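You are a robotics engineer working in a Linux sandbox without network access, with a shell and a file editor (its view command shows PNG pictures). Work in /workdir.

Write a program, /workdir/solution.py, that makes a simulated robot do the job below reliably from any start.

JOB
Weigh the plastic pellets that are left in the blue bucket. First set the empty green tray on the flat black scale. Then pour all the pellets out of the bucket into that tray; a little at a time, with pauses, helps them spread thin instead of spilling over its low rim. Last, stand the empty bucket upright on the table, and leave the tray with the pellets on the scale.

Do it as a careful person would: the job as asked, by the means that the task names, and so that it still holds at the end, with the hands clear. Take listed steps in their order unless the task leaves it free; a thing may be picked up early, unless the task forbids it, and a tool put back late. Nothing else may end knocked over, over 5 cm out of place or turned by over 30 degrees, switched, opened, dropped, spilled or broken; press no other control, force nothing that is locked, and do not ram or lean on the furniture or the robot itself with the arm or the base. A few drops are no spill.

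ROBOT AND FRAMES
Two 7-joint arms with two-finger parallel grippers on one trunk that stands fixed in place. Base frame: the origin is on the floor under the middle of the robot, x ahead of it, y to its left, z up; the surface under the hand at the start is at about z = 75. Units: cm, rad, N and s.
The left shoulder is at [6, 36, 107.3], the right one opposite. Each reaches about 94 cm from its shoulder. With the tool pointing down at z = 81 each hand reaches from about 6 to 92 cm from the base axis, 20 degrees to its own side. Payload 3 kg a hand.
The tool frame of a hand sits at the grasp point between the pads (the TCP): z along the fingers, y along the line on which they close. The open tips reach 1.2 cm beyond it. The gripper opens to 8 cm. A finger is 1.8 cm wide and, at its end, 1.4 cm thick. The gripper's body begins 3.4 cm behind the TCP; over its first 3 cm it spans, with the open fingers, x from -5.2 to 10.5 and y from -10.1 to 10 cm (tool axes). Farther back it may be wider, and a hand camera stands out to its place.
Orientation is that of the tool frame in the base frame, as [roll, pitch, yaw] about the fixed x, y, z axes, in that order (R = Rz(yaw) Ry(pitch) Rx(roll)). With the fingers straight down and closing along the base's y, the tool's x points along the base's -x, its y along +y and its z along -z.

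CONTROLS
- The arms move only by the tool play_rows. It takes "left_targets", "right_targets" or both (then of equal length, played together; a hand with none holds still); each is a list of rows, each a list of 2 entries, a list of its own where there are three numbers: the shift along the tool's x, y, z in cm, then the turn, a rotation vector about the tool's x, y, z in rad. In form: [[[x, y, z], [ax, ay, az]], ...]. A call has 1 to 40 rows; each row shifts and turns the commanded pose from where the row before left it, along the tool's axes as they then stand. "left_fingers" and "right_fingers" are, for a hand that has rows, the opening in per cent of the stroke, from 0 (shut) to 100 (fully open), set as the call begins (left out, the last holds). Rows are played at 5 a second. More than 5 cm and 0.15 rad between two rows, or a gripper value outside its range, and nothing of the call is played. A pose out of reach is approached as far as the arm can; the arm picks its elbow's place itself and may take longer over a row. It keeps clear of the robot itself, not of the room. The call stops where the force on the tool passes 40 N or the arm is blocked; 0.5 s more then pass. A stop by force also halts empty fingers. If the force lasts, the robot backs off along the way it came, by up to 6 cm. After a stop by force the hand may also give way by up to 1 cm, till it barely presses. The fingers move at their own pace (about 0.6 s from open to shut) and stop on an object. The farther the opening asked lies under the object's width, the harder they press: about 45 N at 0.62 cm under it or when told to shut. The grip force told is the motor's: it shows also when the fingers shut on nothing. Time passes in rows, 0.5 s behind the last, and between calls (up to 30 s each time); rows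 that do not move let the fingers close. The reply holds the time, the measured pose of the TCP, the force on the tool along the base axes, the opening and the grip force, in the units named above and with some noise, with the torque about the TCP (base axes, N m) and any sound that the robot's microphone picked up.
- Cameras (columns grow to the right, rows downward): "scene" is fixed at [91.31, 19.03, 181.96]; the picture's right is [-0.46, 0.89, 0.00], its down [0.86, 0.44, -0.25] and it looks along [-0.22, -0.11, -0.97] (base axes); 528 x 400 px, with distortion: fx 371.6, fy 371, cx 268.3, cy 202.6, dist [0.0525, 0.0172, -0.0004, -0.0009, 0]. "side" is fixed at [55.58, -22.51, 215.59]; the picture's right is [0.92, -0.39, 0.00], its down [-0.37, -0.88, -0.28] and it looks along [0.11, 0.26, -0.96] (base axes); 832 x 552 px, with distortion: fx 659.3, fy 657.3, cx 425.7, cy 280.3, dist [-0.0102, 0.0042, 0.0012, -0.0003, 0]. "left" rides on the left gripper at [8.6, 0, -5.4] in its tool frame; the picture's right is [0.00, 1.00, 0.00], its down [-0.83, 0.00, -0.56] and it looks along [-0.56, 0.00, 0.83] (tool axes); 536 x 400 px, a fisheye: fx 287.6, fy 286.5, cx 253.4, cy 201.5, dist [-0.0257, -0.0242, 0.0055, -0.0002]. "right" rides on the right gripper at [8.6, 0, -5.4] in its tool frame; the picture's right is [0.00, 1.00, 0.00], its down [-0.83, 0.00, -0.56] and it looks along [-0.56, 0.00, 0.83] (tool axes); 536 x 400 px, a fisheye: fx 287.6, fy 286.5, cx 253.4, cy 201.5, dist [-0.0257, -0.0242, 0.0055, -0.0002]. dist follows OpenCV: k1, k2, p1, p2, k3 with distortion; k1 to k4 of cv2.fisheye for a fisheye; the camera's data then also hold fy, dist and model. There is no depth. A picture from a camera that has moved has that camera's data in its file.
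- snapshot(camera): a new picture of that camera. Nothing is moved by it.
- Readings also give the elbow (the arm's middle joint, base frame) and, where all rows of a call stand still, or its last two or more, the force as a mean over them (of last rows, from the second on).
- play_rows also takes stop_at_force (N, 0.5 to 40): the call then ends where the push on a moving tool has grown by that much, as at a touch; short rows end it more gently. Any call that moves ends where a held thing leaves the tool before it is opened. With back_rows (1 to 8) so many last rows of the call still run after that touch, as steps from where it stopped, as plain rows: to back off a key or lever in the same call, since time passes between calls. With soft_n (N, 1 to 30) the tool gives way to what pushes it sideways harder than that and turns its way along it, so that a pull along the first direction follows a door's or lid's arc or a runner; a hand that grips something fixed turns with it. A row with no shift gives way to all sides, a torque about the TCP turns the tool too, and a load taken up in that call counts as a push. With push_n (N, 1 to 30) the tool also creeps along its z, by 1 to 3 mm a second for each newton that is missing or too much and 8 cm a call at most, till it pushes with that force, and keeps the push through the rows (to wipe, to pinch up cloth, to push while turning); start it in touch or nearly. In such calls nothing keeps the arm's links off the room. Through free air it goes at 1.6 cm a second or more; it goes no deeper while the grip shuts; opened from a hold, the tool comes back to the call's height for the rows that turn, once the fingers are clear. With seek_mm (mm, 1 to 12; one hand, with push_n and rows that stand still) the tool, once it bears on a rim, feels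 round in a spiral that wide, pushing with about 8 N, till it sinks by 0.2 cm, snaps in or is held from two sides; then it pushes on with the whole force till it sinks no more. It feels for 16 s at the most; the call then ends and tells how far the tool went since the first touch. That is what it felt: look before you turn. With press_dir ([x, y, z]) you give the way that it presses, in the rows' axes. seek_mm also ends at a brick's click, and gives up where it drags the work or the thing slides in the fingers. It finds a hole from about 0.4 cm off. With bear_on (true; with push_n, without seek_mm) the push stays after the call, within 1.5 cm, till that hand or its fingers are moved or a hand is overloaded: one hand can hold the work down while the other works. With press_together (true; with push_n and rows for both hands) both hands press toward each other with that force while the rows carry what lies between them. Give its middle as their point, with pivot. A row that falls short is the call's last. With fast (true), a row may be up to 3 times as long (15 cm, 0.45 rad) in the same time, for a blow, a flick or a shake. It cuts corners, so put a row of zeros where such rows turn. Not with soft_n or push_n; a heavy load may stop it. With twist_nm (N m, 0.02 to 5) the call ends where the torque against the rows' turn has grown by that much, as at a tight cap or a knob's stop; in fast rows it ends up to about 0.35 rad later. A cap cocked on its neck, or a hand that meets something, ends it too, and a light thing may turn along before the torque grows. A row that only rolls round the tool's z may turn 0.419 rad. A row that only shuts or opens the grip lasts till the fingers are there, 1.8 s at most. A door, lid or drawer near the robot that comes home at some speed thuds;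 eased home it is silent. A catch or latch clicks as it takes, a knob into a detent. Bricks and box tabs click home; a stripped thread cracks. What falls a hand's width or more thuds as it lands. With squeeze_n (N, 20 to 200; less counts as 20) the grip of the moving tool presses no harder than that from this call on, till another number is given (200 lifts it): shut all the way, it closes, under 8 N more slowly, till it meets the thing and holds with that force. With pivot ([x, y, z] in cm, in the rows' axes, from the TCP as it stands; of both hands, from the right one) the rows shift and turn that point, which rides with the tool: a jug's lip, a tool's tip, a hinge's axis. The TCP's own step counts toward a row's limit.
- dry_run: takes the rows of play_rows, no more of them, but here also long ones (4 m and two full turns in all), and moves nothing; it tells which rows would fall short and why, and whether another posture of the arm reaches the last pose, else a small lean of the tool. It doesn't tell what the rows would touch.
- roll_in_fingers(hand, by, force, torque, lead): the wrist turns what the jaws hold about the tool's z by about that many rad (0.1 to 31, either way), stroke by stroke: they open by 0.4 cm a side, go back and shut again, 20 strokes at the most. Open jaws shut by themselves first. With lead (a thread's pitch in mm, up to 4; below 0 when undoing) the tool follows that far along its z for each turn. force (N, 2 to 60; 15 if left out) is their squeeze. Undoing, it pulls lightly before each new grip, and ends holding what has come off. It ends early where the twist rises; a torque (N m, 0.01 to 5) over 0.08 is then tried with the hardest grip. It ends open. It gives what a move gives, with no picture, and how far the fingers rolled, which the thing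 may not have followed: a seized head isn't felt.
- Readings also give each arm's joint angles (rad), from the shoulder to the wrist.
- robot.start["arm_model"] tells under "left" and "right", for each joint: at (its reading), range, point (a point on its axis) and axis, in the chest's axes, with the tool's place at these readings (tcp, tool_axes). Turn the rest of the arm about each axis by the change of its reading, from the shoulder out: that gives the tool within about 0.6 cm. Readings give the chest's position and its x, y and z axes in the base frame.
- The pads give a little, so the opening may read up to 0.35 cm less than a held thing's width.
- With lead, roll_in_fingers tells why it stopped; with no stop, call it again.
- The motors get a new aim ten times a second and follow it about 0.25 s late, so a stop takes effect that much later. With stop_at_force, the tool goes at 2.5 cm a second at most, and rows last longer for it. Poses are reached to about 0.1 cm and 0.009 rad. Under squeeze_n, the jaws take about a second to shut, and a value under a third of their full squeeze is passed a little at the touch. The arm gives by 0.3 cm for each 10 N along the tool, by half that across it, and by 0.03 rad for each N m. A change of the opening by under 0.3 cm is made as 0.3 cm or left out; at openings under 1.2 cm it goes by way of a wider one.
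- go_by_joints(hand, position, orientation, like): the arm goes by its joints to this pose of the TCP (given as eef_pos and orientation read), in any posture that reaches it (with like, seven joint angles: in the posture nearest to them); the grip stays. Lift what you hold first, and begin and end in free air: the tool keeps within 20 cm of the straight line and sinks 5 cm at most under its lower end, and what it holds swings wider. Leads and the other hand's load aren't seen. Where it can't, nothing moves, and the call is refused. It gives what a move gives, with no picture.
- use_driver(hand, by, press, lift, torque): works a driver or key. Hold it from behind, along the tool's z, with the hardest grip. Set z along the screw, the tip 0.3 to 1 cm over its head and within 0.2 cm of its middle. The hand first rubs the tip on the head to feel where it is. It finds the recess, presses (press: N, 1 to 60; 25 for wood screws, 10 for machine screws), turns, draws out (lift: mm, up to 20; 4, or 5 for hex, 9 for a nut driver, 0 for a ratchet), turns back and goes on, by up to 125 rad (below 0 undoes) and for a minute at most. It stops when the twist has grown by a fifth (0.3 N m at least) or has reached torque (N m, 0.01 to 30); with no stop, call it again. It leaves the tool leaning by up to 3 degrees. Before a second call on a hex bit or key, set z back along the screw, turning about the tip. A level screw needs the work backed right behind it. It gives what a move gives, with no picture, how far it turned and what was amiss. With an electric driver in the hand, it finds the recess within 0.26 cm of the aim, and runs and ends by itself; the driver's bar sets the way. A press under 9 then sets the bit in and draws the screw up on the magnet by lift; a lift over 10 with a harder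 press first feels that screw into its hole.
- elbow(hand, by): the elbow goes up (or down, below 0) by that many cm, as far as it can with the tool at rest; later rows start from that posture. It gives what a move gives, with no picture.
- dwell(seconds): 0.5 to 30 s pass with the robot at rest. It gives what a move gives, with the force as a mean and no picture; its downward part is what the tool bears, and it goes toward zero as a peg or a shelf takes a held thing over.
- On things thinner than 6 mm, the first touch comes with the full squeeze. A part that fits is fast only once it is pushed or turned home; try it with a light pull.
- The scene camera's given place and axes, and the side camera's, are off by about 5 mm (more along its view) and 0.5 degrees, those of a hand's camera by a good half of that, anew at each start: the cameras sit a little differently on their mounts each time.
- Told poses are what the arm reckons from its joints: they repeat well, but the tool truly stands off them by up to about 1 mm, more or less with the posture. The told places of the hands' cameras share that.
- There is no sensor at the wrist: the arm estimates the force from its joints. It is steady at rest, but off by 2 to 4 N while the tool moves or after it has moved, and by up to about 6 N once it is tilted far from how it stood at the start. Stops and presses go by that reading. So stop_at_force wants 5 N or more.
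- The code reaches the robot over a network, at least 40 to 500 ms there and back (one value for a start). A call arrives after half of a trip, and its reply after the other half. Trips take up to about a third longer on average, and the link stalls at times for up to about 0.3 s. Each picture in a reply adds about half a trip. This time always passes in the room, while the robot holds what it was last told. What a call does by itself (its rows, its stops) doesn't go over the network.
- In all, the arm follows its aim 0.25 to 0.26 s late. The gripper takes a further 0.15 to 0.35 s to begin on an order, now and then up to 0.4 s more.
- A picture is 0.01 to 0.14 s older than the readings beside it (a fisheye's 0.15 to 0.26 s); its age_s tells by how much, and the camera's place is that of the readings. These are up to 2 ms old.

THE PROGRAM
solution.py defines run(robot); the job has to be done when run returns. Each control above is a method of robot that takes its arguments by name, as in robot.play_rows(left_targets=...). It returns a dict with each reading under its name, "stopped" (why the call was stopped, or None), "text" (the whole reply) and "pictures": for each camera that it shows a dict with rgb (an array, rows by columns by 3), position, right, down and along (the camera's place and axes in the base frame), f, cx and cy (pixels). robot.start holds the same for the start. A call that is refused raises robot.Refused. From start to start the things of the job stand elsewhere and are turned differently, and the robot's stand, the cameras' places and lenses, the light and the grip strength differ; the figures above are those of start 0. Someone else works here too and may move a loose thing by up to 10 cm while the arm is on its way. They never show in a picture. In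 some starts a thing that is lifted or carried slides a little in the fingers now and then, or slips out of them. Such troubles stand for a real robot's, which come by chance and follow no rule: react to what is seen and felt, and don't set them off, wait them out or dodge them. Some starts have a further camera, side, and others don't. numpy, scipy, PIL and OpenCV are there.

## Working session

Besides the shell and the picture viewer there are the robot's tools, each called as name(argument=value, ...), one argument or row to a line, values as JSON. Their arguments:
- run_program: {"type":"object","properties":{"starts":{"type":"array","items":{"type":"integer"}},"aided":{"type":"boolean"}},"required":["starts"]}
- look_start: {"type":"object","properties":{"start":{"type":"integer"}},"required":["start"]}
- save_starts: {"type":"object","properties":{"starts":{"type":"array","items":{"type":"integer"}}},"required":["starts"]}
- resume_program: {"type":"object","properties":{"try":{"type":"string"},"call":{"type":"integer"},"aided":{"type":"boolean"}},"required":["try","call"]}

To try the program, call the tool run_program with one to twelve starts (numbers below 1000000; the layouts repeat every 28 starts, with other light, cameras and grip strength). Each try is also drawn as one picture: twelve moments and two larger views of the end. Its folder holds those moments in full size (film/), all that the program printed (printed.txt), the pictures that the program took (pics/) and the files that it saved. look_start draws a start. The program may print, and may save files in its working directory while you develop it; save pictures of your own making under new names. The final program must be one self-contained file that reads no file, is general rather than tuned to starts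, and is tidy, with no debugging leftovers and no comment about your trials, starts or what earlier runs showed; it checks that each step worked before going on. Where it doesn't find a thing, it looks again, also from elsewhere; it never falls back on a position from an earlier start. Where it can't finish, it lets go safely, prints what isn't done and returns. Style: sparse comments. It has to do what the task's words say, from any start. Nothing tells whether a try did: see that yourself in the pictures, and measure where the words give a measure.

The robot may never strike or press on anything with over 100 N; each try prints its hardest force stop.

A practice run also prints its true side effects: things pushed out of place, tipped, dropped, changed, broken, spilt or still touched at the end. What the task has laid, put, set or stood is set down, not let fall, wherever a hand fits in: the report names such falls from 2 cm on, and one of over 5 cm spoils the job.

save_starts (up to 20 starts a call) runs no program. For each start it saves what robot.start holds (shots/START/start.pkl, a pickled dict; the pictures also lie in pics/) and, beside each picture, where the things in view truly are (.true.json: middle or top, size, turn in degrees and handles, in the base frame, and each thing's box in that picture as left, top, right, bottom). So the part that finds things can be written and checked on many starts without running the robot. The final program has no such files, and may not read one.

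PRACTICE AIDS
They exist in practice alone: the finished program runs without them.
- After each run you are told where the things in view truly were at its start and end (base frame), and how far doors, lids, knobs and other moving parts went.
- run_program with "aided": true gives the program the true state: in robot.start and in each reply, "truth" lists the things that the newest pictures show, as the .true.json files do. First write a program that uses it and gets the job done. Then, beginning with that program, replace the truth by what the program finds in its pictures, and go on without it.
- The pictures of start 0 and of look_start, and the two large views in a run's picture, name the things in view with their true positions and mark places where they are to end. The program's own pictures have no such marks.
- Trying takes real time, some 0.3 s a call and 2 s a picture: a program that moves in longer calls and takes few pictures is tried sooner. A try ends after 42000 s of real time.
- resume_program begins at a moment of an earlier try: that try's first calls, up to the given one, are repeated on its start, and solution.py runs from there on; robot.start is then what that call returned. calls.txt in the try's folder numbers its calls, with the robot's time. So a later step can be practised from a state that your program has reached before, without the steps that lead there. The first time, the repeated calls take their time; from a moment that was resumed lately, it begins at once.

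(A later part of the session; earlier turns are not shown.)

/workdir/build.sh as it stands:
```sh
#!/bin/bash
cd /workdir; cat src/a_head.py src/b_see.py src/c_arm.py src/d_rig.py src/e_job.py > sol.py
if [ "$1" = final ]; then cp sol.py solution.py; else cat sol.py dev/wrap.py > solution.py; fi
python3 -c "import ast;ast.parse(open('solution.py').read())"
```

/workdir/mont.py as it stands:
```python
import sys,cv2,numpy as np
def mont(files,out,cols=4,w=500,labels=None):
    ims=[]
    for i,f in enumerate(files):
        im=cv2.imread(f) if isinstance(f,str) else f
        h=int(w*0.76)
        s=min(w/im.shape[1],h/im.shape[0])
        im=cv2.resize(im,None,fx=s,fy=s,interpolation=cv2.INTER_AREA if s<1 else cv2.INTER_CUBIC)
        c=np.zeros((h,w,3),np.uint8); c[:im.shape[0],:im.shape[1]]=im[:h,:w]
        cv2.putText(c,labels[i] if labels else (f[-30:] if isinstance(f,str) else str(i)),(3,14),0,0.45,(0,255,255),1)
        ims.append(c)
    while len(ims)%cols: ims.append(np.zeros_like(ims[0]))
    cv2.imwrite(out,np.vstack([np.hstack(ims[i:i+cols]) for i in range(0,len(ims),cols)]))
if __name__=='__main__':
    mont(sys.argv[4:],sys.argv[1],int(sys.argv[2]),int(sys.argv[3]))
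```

```bash
cd /workdir && ./build.sh final && cat src/b_see.py && diff src_v4/e_job.py src/e_job.py; python3 -m pyflakes solution.py; awk 'length>120' solution.py; grep -n "open(\|print(" solution.py
```

```text
# ---------------------------------------------------------------- seeing

class View:
    """A picture with its camera model and colour masks."""

    def __init__(self, picture, gains=1):
        self.eye = np.array(picture["position"], float)
        self.axes = np.array([picture["right"], picture["down"], picture["along"]], float)
        self.lens = np.array([[picture["f"], 0, picture["cx"]],
                              [0, picture.get("fy", picture["f"]), picture["cy"]], [0, 0, 1]], float)
        self.fisheye = picture.get("model") == "fisheye"
        self.dist = np.array(picture.get("dist", np.zeros(5)), float)
        self.rgb = cv2.GaussianBlur(np.float32(np.minimum(picture["rgb"] * np.float32(gains), 255)), (0, 0), 0.7)
        red, green, blue = self.rgb.transpose(2, 0, 1) + 6
        self.wood = (red > 1.28 * blue) & (red > 1.05 * green)
        light = 140.0
        if self.wood.sum() > 500:
            light = np.median(green[self.wood])
            self.wood &= blue < 1.26 * red * np.median((blue / red)[self.wood])
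        self.masks = {"green": (green > 1.22 * red) & (green > 1.12 * blue),
                      "blue": (blue > 1.3 * green) & (blue > 1.22 * red)}
        self.masks["black"] = ((red < 1.17 * blue) & (green < 0.8 * light)
                               & (blue < 1.42 * green) & ~self.masks["green"])

    def pixels(self, points):
        """Where the points show, and whether they lie within the picture."""
        local = (np.reshape(points, (-1, 3)) - self.eye) @ self.axes.T
        ahead = local[:, 2] > (0.5 if self.fisheye else 0.6) * norm(local, axis=1)
        local[~ahead] = 0, 0, 1
        x, y = (local[:, :2] / local[:, 2:]).T
        r2, k = x * x + y * y + 1e-12, self.dist
        if self.fisheye:
            angle = np.arctan(np.sqrt(r2))
            gain = angle * np.polyval([*k[3::-1], 1], angle ** 2) / np.sqrt(r2)
            x, y = x * gain, y * gain
        else:
            gain = np.polyval([k[4], k[1], k[0], 1], r2) + 2 * (k[2] * y + k[3] * x)
            x, y = x * gain + k[3] * r2, y * gain + k[2] * r2
        spots = np.c_[x, y] * np.diag(self.lens)[:2] + self.lens[:2, 2]
        size = np.array(self.rgb.shape[1::-1]) - 1
        return np.clip(spots, 0, size), ahead & np.all((spots >= 0) & (spots <= size), 1)

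    def sample(self, image, points):
        spots, inside = self.pixels(points)
        columns, rows = np.rint(spots).astype(int).T
        return image[rows, columns], inside

    def rays(self, spots):
        undistort = cv2.fisheye.undistortPoints if self.fisheye else cv2.undistortPoints
        flat = undistort(np.array(spots, float).reshape(-1, 1, 2), self.lens, self.dist).reshape(-1, 2)
        rays = np.c_[flat, np.ones(len(flat))] @ self.axes
        return rays / norm(rays, axis=1, keepdims=True)

    def patch(self, colour, points):
        """The filled areas of a colour that cover a fair share of the points."""
        mask = cv2.morphologyEx(self.masks[colour].astype(np.uint8), cv2.MORPH_OPEN, np.ones((3, 3), np.uint8))
        count, labels = cv2.connectedComponents(mask)
        hit, inside = self.sample(labels, points)
        votes = np.bincount(hit[inside], minlength=count)
        votes[0] = 0
        mask = (votes > 0.03 * inside.sum())[labels].astype(np.uint8)
        outlines, _ = cv2.findContours(mask, cv2.RETR_EXTERNAL, cv2.CHAIN_APPROX_NONE)
        return cv2.drawContours(mask, outlines, -1, 1, -1)

    def border(self, mask, on_wood, most=220):
        """Rays through the border of a mask, each moved onto the strongest change of colour."""
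        outlines, _ = cv2.findContours(mask, cv2.RETR_EXTERNAL, cv2.CHAIN_APPROX_NONE)
        if not outlines:
            return np.zeros((0, 3))
        spots = np.vstack(outlines)[:, 0].astype(float)
        along = np.vstack([np.roll(line, -3, 0) - np.roll(line, 3, 0) for line in outlines])[:, 0]
        keep = np.all((spots > 4) & (spots < np.array(mask.shape[::-1]) - 5), 1) & along.any(1)
        if self.fisheye:
            keep &= norm(spots - self.lens[:2, 2], axis=1) < 0.95 * self.lens[0, 0]
        if on_wood:
            by_wood = cv2.dilate(self.wood.astype(np.uint8), np.ones((7, 7), np.uint8)) > 0
            keep &= by_wood[tuple(spots.astype(int).T[::-1])]
        keep = np.flatnonzero(keep)[::1 + keep.sum() // most]
        if len(keep) < 20:
            return np.zeros((0, 3))
        outward = along[keep, ::-1] * [-1, 1] / norm(along[keep], axis=1, keepdims=True)
        steps = np.arange(-2, 4.1, 0.5)
        probe = (spots[keep, None] + steps[:, None] * outward[:, None]).astype(np.float32)
        change = norm(np.diff(cv2.remap(self.rgb, probe, None, cv2.INTER_LINEAR), axis=1), axis=2) ** 3 + 1e-6
        offset = change @ (steps[:-1] + 0.25) / change.sum(1)
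        return self.rays(spots[keep] + offset[:, None] * outward)


def colour_gains(view):
    """Gains for red, green and blue that take a strong cast off a camera, judged by the table's wood."""
    colours, inside = view.sample(view.rgb + 6, list(itertools.product(range(45, 95), range(-40, 45), [TABLE])))
    wood = colours[inside & (colours[:, 0] > 1.2 * colours[:, 2])]
    tint = np.median(wood / wood[:, 1:2], 0) if len(wood) > 100 else WOOD_TINT
    return np.clip(tint, WOOD_TINT - 0.03, WOOD_TINT + 0.03) / tint


class Hull:
    """A convex piece of a thing."""

    def __init__(self, corners):
        hull = ConvexHull(corners)
        self.corners, self.planes = corners, hull.equations
        self.edges = np.array([(face, other, *np.delete(hull.simplices[face], k))
                               for face, others in enumerate(hull.neighbors)
                               for k, other in enumerate(others) if face < other])

    def outside(self, eye, rays):
        """The angle by which each ray passes the piece; below 0 where it hits."""
        front = self.planes @ [*eye, 1] > 0
        ends = self.corners[self.edges[front[self.edges[:, 0]] != front[self.edges[:, 1]], 2:]] - eye
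        if not len(ends):
            return -np.ones(len(rays))
        normals = np.cross(ends[:, 0], ends[:, 1])
        normals *= (np.sign(normals @ (eye - self.corners.mean(0))) / (norm(normals, axis=1) + 1e-12))[:, None]
        return (rays @ normals.T).max(1)


class Shape:
    """A thing as convex pieces, in a frame at the middle of its foot."""

    def __init__(self, name, colour, yaws, *pieces):
        self.name, self.colour, self.yaws = name, colour, yaws
        self.hulls = [Hull(np.vstack(piece)) for piece in pieces]
        self.corners = np.vstack([hull.corners for hull in self.hulls])
        self.height = self.corners[:, 2].max()
        middle = np.array([0, 0, self.height / 2])
        self.core = np.vstack([middle + share * (self.hulls[0].corners - middle) for share in (0.3, 0.55, 0.7, 0.85)])

    def outside(self, pose, eye, rays):
        eye, rays = (eye - pose[:3, 3]) @ pose[:3, :3], rays @ pose[:3, :3]
        return np.min([hull.outside(eye, rays) for hull in self.hulls], 0)


def ring(radius, z, count=48, x=0.0, y=0.0):
    angles = np.arange(count) * 2 * np.pi / count
    return np.c_[x + radius * np.cos(angles), y + radius * np.sin(angles), np.full(count, z)]


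def slab(length, width, height, radius, foot=0.0):
    return [ring(radius, z, 12, x * (length / 2 - radius), y * (width / 2 - radius))
            for x, y, z in itertools.product((-1, 1), (-1, 1), (foot, height))]


# The scale's display lies toward its +x, the bucket's spout toward its +y and its bail opposite.
SCALE = Shape("scale", "black", np.arange(4) * np.pi / 4, slab(21.9, 16.9, SCALE_HEIGHT - 0.15, 1.9, 0.4))
TRAY = Shape("tray", "green", np.arange(4) * np.pi / 4, slab(17.7, 13.75, TRAY_HEIGHT, 1.9))
BUCKET = Shape("bucket", "blue", np.arange(18) * np.pi / 9,
               [ring(FOOT_RADIUS, 0), ring(13.1, 24.5)],
               [ring(radius, z, y=y) for z in (25.0, BUCKET_HEIGHT - 0.1)
                for radius, y in ((RIM_RADIUS, 0), (2.5, SPOUT_RADIUS - 2.5))])


def search(shape, views, around=None):
    """The place on the table, near a given pose, that the views agree on best for a thing; or None."""
    xs, ys = np.arange(15, 118.0), np.arange(-75, 76.0)
    grid = np.stack(np.meshgrid(xs, ys, [0.0], indexing="ij"), -1).reshape(-1, 3)
    radius = np.hypot(*np.mgrid[-20:21, -20:21])

    def mean(image, z, inner, outer):
        values, inside = view.sample(image, grid + [0, 0, TABLE + z])
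        kernel = ((radius >= inner) & (radius <= outer)).astype(np.float32)
        return cv2.filter2D((values * inside).astype(np.float32).reshape(len(xs), -1), -1, kernel / kernel.sum())

    score = 0
    for view in views:
        mask = view.masks[shape.colour]
        for z in (0, shape.height):
            level = shape.corners[np.abs(shape.corners[:, 2] - z) < 0.5, :2]
            inner, outer = np.abs(level).max(0).min(), norm(level, axis=1).max()
            score = score + (mean(mask - 1.0 * view.wood, z, 0, inner) - mean(mask, z, outer + 1, outer + 5)) / 2
    if around is not None:
        score = score * (norm(grid[:, :2] - around[:2, 3], axis=1) < 16).reshape(score.shape)
    score = score[10:-15, 10:-10]
    row, column = np.unravel_index(score.argmax(), score.shape)
    return shift(xs[row + 10], ys[column + 10], TABLE) if score.max() > 0.25 else None


def fit(shape, pose, borders, slack, pivot=(0, 0, 0), widths=(6, 1.2)):
    """Moves a pose within about its slack (three shifts, three turns) till its outline meets the borders.

    Each view may turn a little, as its camera's mount is not known exactly.
    """
    free, slack = np.flatnonzero(slack), np.array(slack)

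    def placed(values):
        change = np.zeros(6)
        change[free] = values[:len(free)] * slack[free]
        return pose @ shift(*(change[:3] + pivot)) @ turn(*change[3:]) @ shift(*-np.array(pivot))

    def misses(values):
        guess = placed(values)
        for (view, rays), error in zip(borders, values[len(free):].reshape(-1, 3)):
            error = error * (1 if view.fisheye else 2)
            eye = view.eye + 0.3 * error[2] * view.axes[2]
            yield shape.outside(guess, eye, rays + 0.005 * error[:2] @ view.axes[:2]) * view.lens[0, 0]

    def residuals(values, width):
        return np.concatenate([values] + [0.7 * np.sign(miss) * np.sqrt(np.log1p((miss / width) ** 2))
                                          for miss in misses(values)])

    values = np.zeros(len(free) + 3 * len(borders))
    for width in widths:
        result = least_squares(residuals, values, args=(width,), max_nfev=20, ftol=1e-3, x_scale="jac")
        values = result.x
    return placed(values), result.cost, [np.abs(miss) < 2.5 for miss in misses(values)]


def borders_of(shape, pose, views):
    core = apply(pose, shape.core)
    borders = [(view, view.border(view.patch(shape.colour, core), shape is SCALE)) for view in views]
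    return [(view, rays) for view, rays in borders if len(rays)]


def coverage(shape, pose, borders, met):
    """The best share of the way round a thing on which one view's border meets its outline."""
    best, core = 0.0, apply(pose, shape.core)
    for (view, rays), good in zip(borders, met):
        bare, inside = view.sample(view.wood & (view.patch(shape.colour, core) == 0), core)
        if np.sum(bare & inside) < 0.1 * inside.sum():
            across = np.linalg.svd([apply(pose, [0, 0, shape.height / 2]) - view.eye])[2][1:]
            angles = np.arctan2(*(across @ rays[good].T))
            best = max(best, np.mean(np.histogram(angles, 24, (-np.pi, np.pi))[0] > 1))
    return best


def locate(shape, views, guess, any_yaw=True):
    """The pose of a standing thing near a guess, and how well its outline was seen (0 to 1)."""
    borders = borders_of(shape, guess, views)
    if not borders:
        return guess, 0.0
    slack = (10, 10, 0, 0, 0, 1)
    if any_yaw:
        guess = fit(shape, guess, borders, slack, widths=(8,))[0]
        guess = min((fit(shape, guess @ turn(z=yaw), borders, slack, widths=(3,)) for yaw in shape.yaws),
                    key=lambda result: result[1])[0]
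    pose, _, met = fit(shape, guess, borders, slack, widths=(1.2,) if any_yaw else (6, 1.2))
    return pose, coverage(shape, pose, borders, met)


def mismatch(shape, pose, view):
    """The share of a close view that shows table where a thing should be, or the thing where it should not."""
    spots = np.argwhere(np.ones(view.wood.shape)[::8, ::8])[:, ::-1] * 8
    spots = spots[norm(spots - view.lens[:2, 2], axis=1) < 0.9 * view.lens[0, 0]]
    angle, index = shape.outside(pose, view.eye, view.rays(spots)), tuple(spots.T[::-1])
    shown = view.patch(shape.colour, apply(pose, shape.core))[index] > 0
    return np.mean(np.where(shown, angle > 0.08, (angle < -0.08) & view.wood[index]))


def scale_gone(pose, views):
    """Whether bare table shows where the scale stood."""
    steps = np.linspace(-1, 1, 14)
    for view in views:
        length, width = SCALE.corners.max(0)[:2] - 0.8 - 0.018 * norm(view.eye - pose[:3, 3])
        top = apply(pose, [(x * length, y * width, 1.2) for x in steps for y in steps])
        bare, inside = view.sample(view.wood & (view.patch("green", top) == 0) & (view.patch("blue", top) == 0), top)
        if np.mean(bare & inside) > 0.06:
            return True
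    return False


def display_ahead(pose, views):
    """The scale's pose, turned so that the end with the bright display is its +x."""
    spots = np.array([(x, y, SCALE_HEIGHT) for x in (7.8, 8.6, 9.4) for y in np.linspace(-2.6, 2.6, 9)])

    def shine(guess):
        total = 0.0
        for view in views:
            colour, inside = view.sample(view.rgb, apply(guess, spots))
            around = [np.median(view.sample(view.rgb, apply(guess, spots * [1, 0.3, 1] + [0, y, 0]))[0])
                      for y in (-6, 6)]
            total += np.mean(inside & (colour[:, 1] > colour[:, 0]) & (colour[:, 0] > 1.4 * max(around)))
        return total

    return max((pose, pose @ turn(z=np.pi)), key=shine)


def pellets_in_bucket(pose, view):
    """About how many pellets show as bright specks on the bucket's floor and on the ledge in its spout."""
    def zone(points):
        outline = cv2.convexHull(np.rint(view.pixels(apply(pose, points))[0]).astype(np.int32))
        return cv2.fillConvexPoly(np.zeros(view.wood.shape, np.uint8), outline, 1) > 0

    shade = cv2.GaussianBlur(view.rgb[..., :2].mean(2), (0, 0), 0.7)
    contrast = shade - cv2.medianBlur(np.rint(shade).astype(np.uint8), 11)
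    specks = (contrast > 9) & (contrast == cv2.dilate(contrast, np.ones((5, 5), np.uint8)))
    ledge = zone(np.vstack([ring(13.6, 25.6)[9:16], ring(12.2, 23.0)[9:16]])) & ~view.masks["blue"]
    return int(np.sum(specks & (ledge | zone(ring(FOOT_RADIUS + 1, 0.5)))))


def pellets_in_tray(pose, views):
    """The share of the tray's floor that pellets cover, in the view that is least hidden."""
    floor = apply(pose, [(x, y, 0.5) for x in np.linspace(-6, 6, 25) for y in np.linspace(-5, 5, 21)])
    shares = []
    for view in views:
        green, inside = view.sample(view.masks["green"], floor)
        if inside.all():
            shares.append(1 - green.mean())
    return min(shares, default=0.0)

10c10
< LIFT = 3.0
---
> LIFT, LEAN = 3.0, 25 * DEG
48a49,60
> def leaning(grip, share=1.0):
>     """The bucket lifted off its stand and leant away from the grip, so that it does not pry the fingers open."""
>     edge = turn(z=np.arctan2(grip[0, 3], -grip[1, 3])) @ shift(y=FOOT_RADIUS)
>     return shift(z=LIFT * share) @ edge @ turn(x=-LEAN * share) @ inv(edge)
> 
> 
> def lifting_poses(bucket, stand, grip, long_way=False):
>     """The bucket's way up from where it stands, and from there to hanging over its next stand."""
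>     return ([bucket @ leaning(grip, share) for share in (0, 0.25, 0.5, 0.75, 1)],
>             [pose @ leaning(grip) for pose in swing(bucket, stand, long_way)])
> 
> 
57c69
<     end = pouring_pose(tray, yaw, LEVEL_TILT)
---
>     begin, end = stand @ leaning(WALL_GRIP), pouring_pose(tray, yaw, LEVEL_TILT)
61c73
<         lip = (1 - share) * apply(stand, LIP) + share * apply(end, LIP) + bend
---
>         lip = (1 - share) * apply(begin, LIP) + share * apply(end, LIP) + bend
63c75,76
<         pose = shift(*lip) @ turn(z=heading) @ turn(x=-LEVEL_TILT * share) @ shift(*-LIP)
---
>         tilt = (1 - share) * LEAN + share * LEVEL_TILT
>         pose = shift(*lip) @ turn(z=heading) @ turn(x=-tilt) @ shift(*-LIP)
81d93
<     entry = [bucket @ under_bail(POUR_GRIP), bucket @ POUR_GRIP]
84c96
<         poses = [bucket, *swing(bucket, shift(z=LIFT) @ stand), *carrying_poses(stand, tray, yaw, pull)]
---
>         poses = [stand, *carrying_poses(stand, tray, yaw, pull)]
89c101
<             first = swing(bucket, shift(z=LIFT) @ stand, long_way)
---
>             first = sum(lifting_poses(bucket, stand, POUR_GRIP, long_way), [])
91,92c103,104
<             paths.append(way + entry + [pose @ POUR_GRIP for pose in first] + held[11:])
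<             buckets.append([bucket] * 12 + first + poses[11:])
---
>             paths.append([*way, bucket @ under_bail(POUR_GRIP), *(first @ POUR_GRIP), *held])
>             buckets.append([bucket] * (len(way) + 1) + first + poses)
95c107
<     late = rig.arms["left"].follow(rig.joints("left"), paths)[0][:, 22:]
---
>     late = rig.arms["left"].follow(rig.joints("left"), paths)[0][:, -len(held):]
113c125
<             poses = [bucket, *swing(bucket, stand)]
---
>             poses = sum(lifting_poses(bucket, stand, grip), []) + [stand]
117c129
<             buckets.append([bucket] * 11 + poses + [stand])
---
>             buckets.append([bucket] * (len(way) + 1) + poses + [stand])
279c291
<             self.poses[shape] = shift(*pose[:2, 3], TABLE) @ turn(z=yaw_of(pose))
---
>             self.poses[shape] = on_table(pose)
359,361c371,373
<         lifted = shift(z=LIFT) @ self.poses[BUCKET]
<         self.move_bucket([lifted], step=0.7)
<         self.move_bucket(swing(lifted, shift(z=LIFT) @ stand, long_way), step=1.5, spin=0.08)
---
>         up, across = lifting_poses(self.poses[BUCKET], stand, self.grip, long_way)
>         self.move_bucket(up, step=1, spin=0.04)
>         self.move_bucket(across, step=1.5, spin=0.08)
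364c376
<         """Stands the held bucket under where it hangs."""
---
>         """Rights the held bucket and stands it under where it hangs."""
366,367c378,381
<             pose = self.held("left")
<             self.set_down("left", BUCKET, shift(*pose[:2, 3], TABLE) @ turn(z=yaw_of(pose)), 90)
---
>             stand = on_table(self.held("left") @ inv(leaning(self.first_grip)))
>             way = [shift(z=LIFT * (1 - share)) @ stand @ leaning(self.first_grip, share) for share in (0.5, 0)]
>             self.carry("left", BUCKET, way, step=1.2, spin=0.05)
>             self.set_down("left", BUCKET, stand, 90)
440c454
<         poses += [pose for pose in over[::-1] if pose[2, 2] >= np.cos(tilt) - 1e-6]
---
>         poses += [pose for pose in over[:0:-1] if pose[2, 2] >= np.cos(tilt)] + [over[0]]
444c458
<         self.carry("left", BUCKET, [over[0], shift(z=LIFT) @ stand], step=1.5, spin=0.05)
---
>         self.carry("left", BUCKET, [over[0], stand @ leaning(POUR_GRIP)], step=1.5, spin=0.05)
500:    def is_open(self, hand):
506:        self.aim.update({hand: self.pose(hand) for hand in self.arms if self.is_open(hand)})
1064:            if not rig.is_open(hand):
1097:            print("Starting over:", trouble)
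1100:    print("Not done: " + "; ".join(undone) if undone else "Done.")
python3.13: No module named pyflakes
```

```bash
cd /workdir && cp solution.py final_v5.py
```

```text
(no output)
```

run_program(
  starts=[5040,5041,5042,5043,5044,5045,5046,5047,5048,5049,5050,5051],
)

```text
start 5040: the program ran to its end; ended at 257 s after 207 calls; force stops 0; side effects: none; picture: runs/067_start5040/film.png
truly, at the start (base frame, cm): finished parts tray middle [73.0, -23.0, 77.0], turned 0.0 degrees; pellet scale middle [73.1, 9.5, 75.9], turned 91.0 degrees; bucket middle [75.0, 35.0, 88.2], turned 0.0 degrees; aisle row first table top top [144.0, 7.0, 75.0], turned 0.0 degrees; bucket handle middle [75.0, 21.7, 98.8], turned to 93.0 degrees (shut 93.0, open -93.0); pellet scale tare button middle [81.6, 15.1, 76.9], slid to -0.0 (shut 0.0, open 0.2)
truly, at the end (base frame, cm): finished parts tray middle [71.4, 9.2, 78.8], turned 0.0 degrees; pellet scale middle [73.1, 9.5, 75.9], turned 91.0 degrees; bucket middle [75.0, 35.0, 88.2], turned -1.0 degrees; aisle row first table top top [144.0, 7.0, 75.0], turned 0.0 degrees; bucket handle middle [74.9, 21.7, 98.8], turned to 93.0 degrees (shut 93.0, open -93.0); pellet scale tare button middle [81.6, 15.1, 76.9], slid to -0.0 (shut 0.0, open 0.2)
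truly, parts that move: bucket handle turns from 93 (shut) to -93 (open) degrees: 93 at the start, 85.8 to 93 on the way, 93 at the end; pellet scale tare button slides from 0 (shut) to 2 (open) mm: -0 at the start, -0 to -0 on the way, -0 at the end
Done.

start 5041: the program ran to its end; ended at 314 s after 223 calls; force stops 0; side effects: none; picture: runs/067_start5041/film.png
truly, at the start (base frame, cm): finished parts tray middle [73.0, -28.0, 77.0], turned 0.0 degrees; pellet scale middle [75.0, -2.0, 75.9], turned 90.0 degrees; bucket middle [63.3, 29.9, 88.2], turned 85.0 degrees; aisle row first table top top [144.0, 2.0, 75.0], turned 0.0 degrees; bucket handle middle [76.5, 28.7, 98.8], turned to 93.0 degrees (shut 93.0, open -93.0)
truly, at the end (base frame, cm): finished parts tray middle [73.3, -1.8, 78.8], turned 0.0 degrees; pellet scale middle [75.0, -2.0, 75.9], turned 90.0 degrees; bucket middle [63.4, 30.2, 88.2], turned 0.0 degrees; aisle row first table top top [144.0, 2.0, 75.0], turned 0.0 degrees; bucket handle middle [63.3, 16.9, 98.8], turned to 93.0 degrees (shut 93.0, open -93.0); pellet scale tare button middle [83.6, 3.5, 76.9], slid to -0.0 (shut 0.0, open 0.2)
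truly, parts that move: bucket handle turns from 93 (shut) to -93 (open) degrees: 93 at the start, 87 to 93 on the way, 93 at the end; pellet scale tare button slides from 0 (shut) to 2 (open) mm: -0 at the start, -0 to -0 on the way, -0 at the end
Starting over: the tray is no longer where it was
Done.

start 5042: the program ran to its end; ended at 324 s after 272 calls; force stops 0; side effects: none; picture: runs/067_start5042/film.png
truly, at the start (base frame, cm): finished parts tray middle [73.0, -28.0, 77.0], turned 0.0 degrees; pellet scale middle [65.7, 3.0, 75.9], turned 73.0 degrees; bucket middle [75.0, 30.0, 88.2], turned 0.0 degrees; aisle row first table top top [144.0, 2.0, 75.0], turned 0.0 degrees; bucket handle middle [75.0, 16.7, 98.8], turned to 93.0 degrees (shut 93.0, open -93.0); pellet scale tare button middle [75.5, 5.8, 76.9], slid to -0.0 (shut 0.0, open 0.2)
truly, at the end (base frame, cm): finished parts tray middle [64.0, 3.6, 78.8], turned -17.0 degrees; pellet scale middle [65.7, 3.0, 75.9], turned 73.0 degrees; bucket middle [75.2, 29.9, 88.2], turned 0.0 degrees; aisle row first table top top [144.0, 2.0, 75.0], turned 0.0 degrees; bucket handle middle [75.2, 16.6, 98.8], turned to 93.0 degrees (shut 93.0, open -93.0); pellet scale tare button middle [75.5, 5.8, 76.9], slid to -0.0 (shut 0.0, open 0.2)
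truly, parts that move: bucket handle turns from 93 (shut) to -93 (open) degrees: 93 at the start, 86.2 to 93 on the way, 93 at the end; pellet scale tare button slides from 0 (shut) to 2 (open) mm: -0 at the start, -0 to -0 on the way, -0 at the end
Starting over: the tray slipped out of the fingers
Starting over: the tray slipped out of the fingers
Done.

start 5043: the program ran to its end; ended at 217 s after 206 calls; force stops 0; side effects: none; picture: runs/067_start5043/film.png
truly, at the start (base frame, cm): finished parts tray middle [68.0, -33.0, 77.0], turned 0.0 degrees; pellet scale middle [70.0, -7.0, 75.9], turned 90.0 degrees; bucket middle [58.7, 20.0, 88.2], turned -85.0 degrees; aisle row first table top top [139.0, -3.0, 75.0], turned 0.0 degrees; bucket handle middle [45.5, 18.9, 98.8], turned to 93.0 degrees (shut 93.0, open -93.0); pellet scale tare button middle [78.6, -1.5, 76.9], slid to -0.0 (shut 0.0, open 0.2)
truly, at the end (base frame, cm): finished parts tray middle [68.2, -6.9, 78.8], turned 0.0 degrees; pellet scale middle [70.0, -7.0, 75.9], turned 90.0 degrees; bucket middle [58.1, 19.6, 88.2], turned 0.0 degrees; aisle row first table top top [139.0, -3.0, 75.0], turned 0.0 degrees; bucket handle middle [58.2, 6.3, 98.8], turned to 93.0 degrees (shut 93.0, open -93.0); pellet scale tare button middle [78.6, -1.5, 76.9], slid to -0.0 (shut 0.0, open 0.2)
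truly, parts that move: bucket handle turns from 93 (shut) to -93 (open) degrees: 93 at the start, 85.4 to 93 on the way, 93 at the end; pellet scale tare button slides from 0 (shut) to 2 (open) mm: -0 at the start, -0 to -0 on the way, -0 at the end
Done.

start 5044: the program ran to its end; ended at 229 s after 226 calls; force stops 0; side effects: none; picture: runs/067_start5044/film.png
truly, at the start (base frame, cm): finished parts tray middle [73.0, -28.0, 77.0], turned 0.0 degrees; pellet scale middle [62.0, 1.3, 75.9], turned -1.0 degrees; bucket middle [75.0, 30.0, 88.2], turned 0.0 degrees; aisle row first table top top [144.0, 2.0, 75.0], turned 0.0 degrees; bucket handle middle [75.0, 16.7, 98.8], turned to 93.0 degrees (shut 93.0, open -93.0); pellet scale tare button middle [67.4, -7.4, 76.9], slid to -0.0 (shut 0.0, open 0.2)
truly, at the end (base frame, cm): finished parts tray middle [62.0, 2.8, 78.8], turned 89.0 degrees; pellet scale middle [62.0, 1.3, 75.9], turned -1.0 degrees; bucket middle [75.6, 29.5, 88.2], turned -2.0 degrees; aisle row first table top top [144.0, 2.0, 75.0], turned 0.0 degrees; pellet scale tare button middle [67.4, -7.4, 76.9], slid to -0.0 (shut 0.0, open 0.2); bucket handle middle [75.1, 16.2, 98.8], turned to 93.0 degrees (shut 93.0, open -93.0)
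truly, parts that move: bucket handle turns from 93 (shut) to -93 (open) degrees: 93 at the start, 85.9 to 93 on the way, 93 at the end; pellet scale tare button slides from 0 (shut) to 2 (open) mm: -0 at the start, -0 to -0 on the way, -0 at the end
Starting over: the tray is no longer where it was
Done.

start 5045: the program ran to its end; ended at 296 s after 227 calls; force stops 0; side effects: none; picture: runs/067_start5045/film.png
truly, at the start (base frame, cm): finished parts tray middle [63.0, -28.0, 77.0], turned 0.0 degrees; pellet scale middle [80.8, 2.7, 75.9], turned -115.0 degrees; bucket middle [65.0, 30.0, 88.2], turned 0.0 degrees; aisle row first table top top [134.0, 2.0, 75.0], turned 0.0 degrees; bucket handle middle [65.0, 16.7, 98.8], turned to 93.0 degrees (shut 93.0, open -93.0); pellet scale tare button middle [70.7, 1.3, 76.9], slid to -0.0 (shut 0.0, open 0.2)
truly, at the end (base frame, cm): finished parts tray middle [82.5, 2.2, 78.8], turned -25.0 degrees; pellet scale middle [80.8, 2.7, 75.9], turned -114.0 degrees; bucket middle [64.5, 29.9, 88.2], turned 0.0 degrees; aisle row first table top top [134.0, 2.0, 75.0], turned 0.0 degrees; bucket handle middle [64.5, 16.6, 98.8], turned to 93.0 degrees (shut 93.0, open -93.0); pellet scale tare button middle [70.7, 1.3, 76.9], slid to -0.0 (shut 0.0, open 0.2)
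truly, parts that move: bucket handle turns from 93 (shut) to -93 (open) degrees: 93 at the start, 85.6 to 93 on the way, 93 at the end; pellet scale tare button slides from 0 (shut) to 2 (open) mm: -0 at the start, -0 to -0 on the way, -0 at the end
Starting over: the tray is no longer where it was
Done.

start 5046: the program ran to its end; ended at 246 s after 207 calls; force stops 0; side effects: none; picture: runs/067_start5046/film.png
truly, at the start (base frame, cm): finished parts tray middle [68.0, -28.0, 77.0], turned 0.0 degrees; pellet scale middle [52.4, 1.1, 75.9], turned -55.0 degrees; bucket middle [70.0, 30.0, 88.2], turned 0.0 degrees; aisle row first table top top [139.0, 2.0, 75.0], turned 0.0 degrees; bucket handle middle [70.0, 16.7, 98.8], turned to 93.0 degrees (shut 93.0, open -93.0)
truly, at the end (base frame, cm): finished parts tray middle [54.0, 1.7, 78.8], turned 35.0 degrees; pellet scale middle [52.4, 1.1, 75.9], turned -55.0 degrees; bucket middle [70.6, 30.0, 88.2], turned 1.0 degrees; aisle row first table top top [139.0, 2.0, 75.0], turned 0.0 degrees; pellet scale tare button middle [48.5, -8.3, 76.9], slid to -0.0 (shut 0.0, open 0.2); bucket handle middle [70.8, 16.8, 98.8], turned to 93.0 degrees (shut 93.0, open -93.0)
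truly, parts that move: bucket handle turns from 93 (shut) to -93 (open) degrees: 93 at the start, 86.3 to 93 on the way, 93 at the end; pellet scale tare button slides from 0 (shut) to 2 (open) mm: -0 at the start, -0 to -0 on the way, -0 at the end
Done.

start 5047: the program ran to its end; ended at 361 s after 280 calls; force stops 0; side effects: none; picture: runs/067_start5047/film.png
truly, at the start (base frame, cm): finished parts tray middle [68.0, -23.0, 77.0], turned 0.0 degrees; pellet scale middle [78.6, 13.4, 75.9], turned 92.0 degrees; bucket middle [53.9, 44.4, 88.2], turned 160.0 degrees; aisle row first table top top [139.0, 7.0, 75.0], turned 0.0 degrees; bucket handle middle [58.4, 56.9, 98.8], turned to 93.0 degrees (shut 93.0, open -93.0)
truly, at the end (base frame, cm): finished parts tray middle [77.2, 13.0, 78.8], turned 2.0 degrees; pellet scale middle [78.6, 13.4, 75.9], turned 92.0 degrees; bucket middle [59.9, 44.3, 88.2], turned 0.0 degrees; aisle row first table top top [139.0, 7.0, 75.0], turned 0.0 degrees; bucket handle middle [59.9, 31.0, 98.8], turned to 93.0 degrees (shut 93.0, open -93.0); pellet scale tare button middle [87.0, 19.2, 76.9], slid to -0.0 (shut 0.0, open 0.2)
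truly, parts that move: bucket handle turns from 93 (shut) to -93 (open) degrees: 93 at the start, 85.5 to 93 on the way, 93 at the end; pellet scale tare button slides from 0 (shut) to 2 (open) mm: -0 at the start, -0 to -0 on the way, -0 at the end
Starting over: the bucket did not come along
Done.

start 5048: the program ran to its end; ended at 278 s after 207 calls; force stops 0; side effects: none; picture: runs/067_start5048/film.png
truly, at the start (base frame, cm): finished parts tray middle [68.0, -23.0, 77.0], turned 0.0 degrees; pellet scale middle [59.3, 7.6, 75.9], turned -86.0 degrees; bucket middle [70.0, 35.0, 88.2], turned 0.0 degrees; aisle row first table top top [139.0, 7.0, 75.0], turned 0.0 degrees; bucket handle middle [70.0, 21.7, 98.8], turned to 93.0 degrees (shut 93.0, open -93.0); pellet scale tare button middle [51.1, 1.5, 76.9], slid to -0.0 (shut 0.0, open 0.2)
truly, at the end (base frame, cm): finished parts tray middle [61.2, 7.8, 78.8], turned 3.0 degrees; pellet scale middle [59.3, 7.6, 75.9], turned -86.0 degrees; bucket middle [69.1, 34.1, 88.2], turned 0.0 degrees; aisle row first table top top [139.0, 7.0, 75.0], turned 0.0 degrees; bucket handle middle [69.2, 20.8, 98.8], turned to 93.0 degrees (shut 93.0, open -93.0); pellet scale tare button middle [51.1, 1.5, 76.9], slid to -0.0 (shut 0.0, open 0.2)
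truly, parts that move: bucket handle turns from 93 (shut) to -93 (open) degrees: 93 at the start, 86 to 93 on the way, 93 at the end; pellet scale tare button slides from 0 (shut) to 2 (open) mm: -0 at the start, -0 to -0 on the way, -0 at the end
Done.

start 5049: the program ran to its end; ended at 233 s after 212 calls; force stops 0; side effects: none; picture: runs/067_start5049/film.png
truly, at the start (base frame, cm): finished parts tray middle [73.0, -28.0, 77.0], turned 0.0 degrees; pellet scale middle [77.9, 1.3, 75.9], turned -103.0 degrees; bucket middle [59.1, 28.1, 88.2], turned 4.0 degrees; aisle row first table top top [144.0, 2.0, 75.0], turned 0.0 degrees; bucket handle middle [60.0, 14.9, 98.8], turned to 93.0 degrees (shut 93.0, open -93.0); pellet scale tare button middle [68.3, -2.2, 76.9], slid to -0.0 (shut 0.0, open 0.2)
truly, at the end (base frame, cm): finished parts tray middle [79.6, 0.7, 78.8], turned -13.0 degrees; pellet scale middle [77.9, 1.3, 75.9], turned -103.0 degrees; bucket middle [65.6, 25.1, 88.2], turned -9.0 degrees; aisle row first table top top [144.0, 2.0, 75.0], turned 0.0 degrees; bucket handle middle [63.7, 11.9, 98.8], turned to 93.0 degrees (shut 93.0, open -93.0); pellet scale tare button middle [68.3, -2.2, 76.9], slid to -0.0 (shut 0.0, open 0.2)
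truly, parts that move: bucket handle turns from 93 (shut) to -93 (open) degrees: 93 at the start, 86.4 to 93 on the way, 93 at the end; pellet scale tare button slides from 0 (shut) to 2 (open) mm: -0 at the start, -0 to -0 on the way, -0 at the end
Done.

start 5050: the program ran to its end; ended at 240 s after 207 calls; force stops 0; side effects: none; picture: runs/067_start5050/film.png
truly, at the start (base frame, cm): finished parts tray middle [68.0, -23.0, 77.0], turned 0.0 degrees; pellet scale middle [55.5, 1.9, 75.9], turned 16.0 degrees; bucket middle [70.0, 35.0, 88.2], turned 0.0 degrees; aisle row first table top top [139.0, 7.0, 75.0], turned 0.0 degrees; bucket handle middle [70.0, 21.7, 98.8], turned to 93.0 degrees (shut 93.0, open -93.0); pellet scale tare button middle [63.1, -4.9, 76.9], slid to -0.0 (shut 0.0, open 0.2)
truly, at the end (base frame, cm): finished parts tray middle [55.2, 3.7, 78.8], turned 105.0 degrees; pellet scale middle [55.5, 1.9, 75.9], turned 16.0 degrees; bucket middle [70.4, 34.9, 88.2], turned -1.0 degrees; aisle row first table top top [139.0, 7.0, 75.0], turned 0.0 degrees; pellet scale tare button middle [63.1, -4.9, 76.9], slid to -0.0 (shut 0.0, open 0.2); bucket handle middle [70.2, 21.7, 98.8], turned to 93.0 degrees (shut 93.0, open -93.0)
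truly, parts that move: bucket handle turns from 93 (shut) to -93 (open) degrees: 93 at the start, 85.8 to 93 on the way, 93 at the end; pellet scale tare button slides from 0 (shut) to 2 (open) mm: -0 at the start, -0 to -0 on the way, -0 at the end
Done.

start 5051: the program ran to its end; ended at 302 s after 282 calls; force stops 0; side effects: none; picture: runs/067_start5051/film.png
truly, at the start (base frame, cm): finished parts tray middle [73.0, -23.0, 77.0], turned 0.0 degrees; pellet scale middle [59.9, 5.5, 75.9], turned -20.0 degrees; bucket middle [62.4, 46.4, 88.2], turned -6.0 degrees; aisle row first table top top [144.0, 7.0, 75.0], turned 0.0 degrees; bucket handle middle [61.0, 33.2, 98.8], turned to 93.0 degrees (shut 93.0, open -93.0); pellet scale tare button middle [62.1, -4.5, 76.9], slid to -0.0 (shut 0.0, open 0.2)
truly, at the end (base frame, cm): finished parts tray middle [60.5, 7.3, 78.8], turned 70.0 degrees; pellet scale middle [59.9, 5.5, 75.9], turned -20.0 degrees; bucket middle [62.7, 46.7, 88.2], turned 0.0 degrees; aisle row first table top top [144.0, 7.0, 75.0], turned 0.0 degrees; pellet scale tare button middle [62.1, -4.5, 76.9], slid to -0.0 (shut 0.0, open 0.2); bucket handle middle [62.7, 33.5, 98.8], turned to 93.0 degrees (shut 93.0, open -93.0)
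truly, parts that move: bucket handle turns from 93 (shut) to -93 (open) degrees: 93 at the start, 83.2 to 93 on the way, 93 at the end; pellet scale tare button slides from 0 (shut) to 2 (open) mm: -0 at the start, -0 to -0 on the way, -0 at the end
Starting over: the tray is no longer where it was
Starting over: the bucket has slid down to its rim
Done.
```

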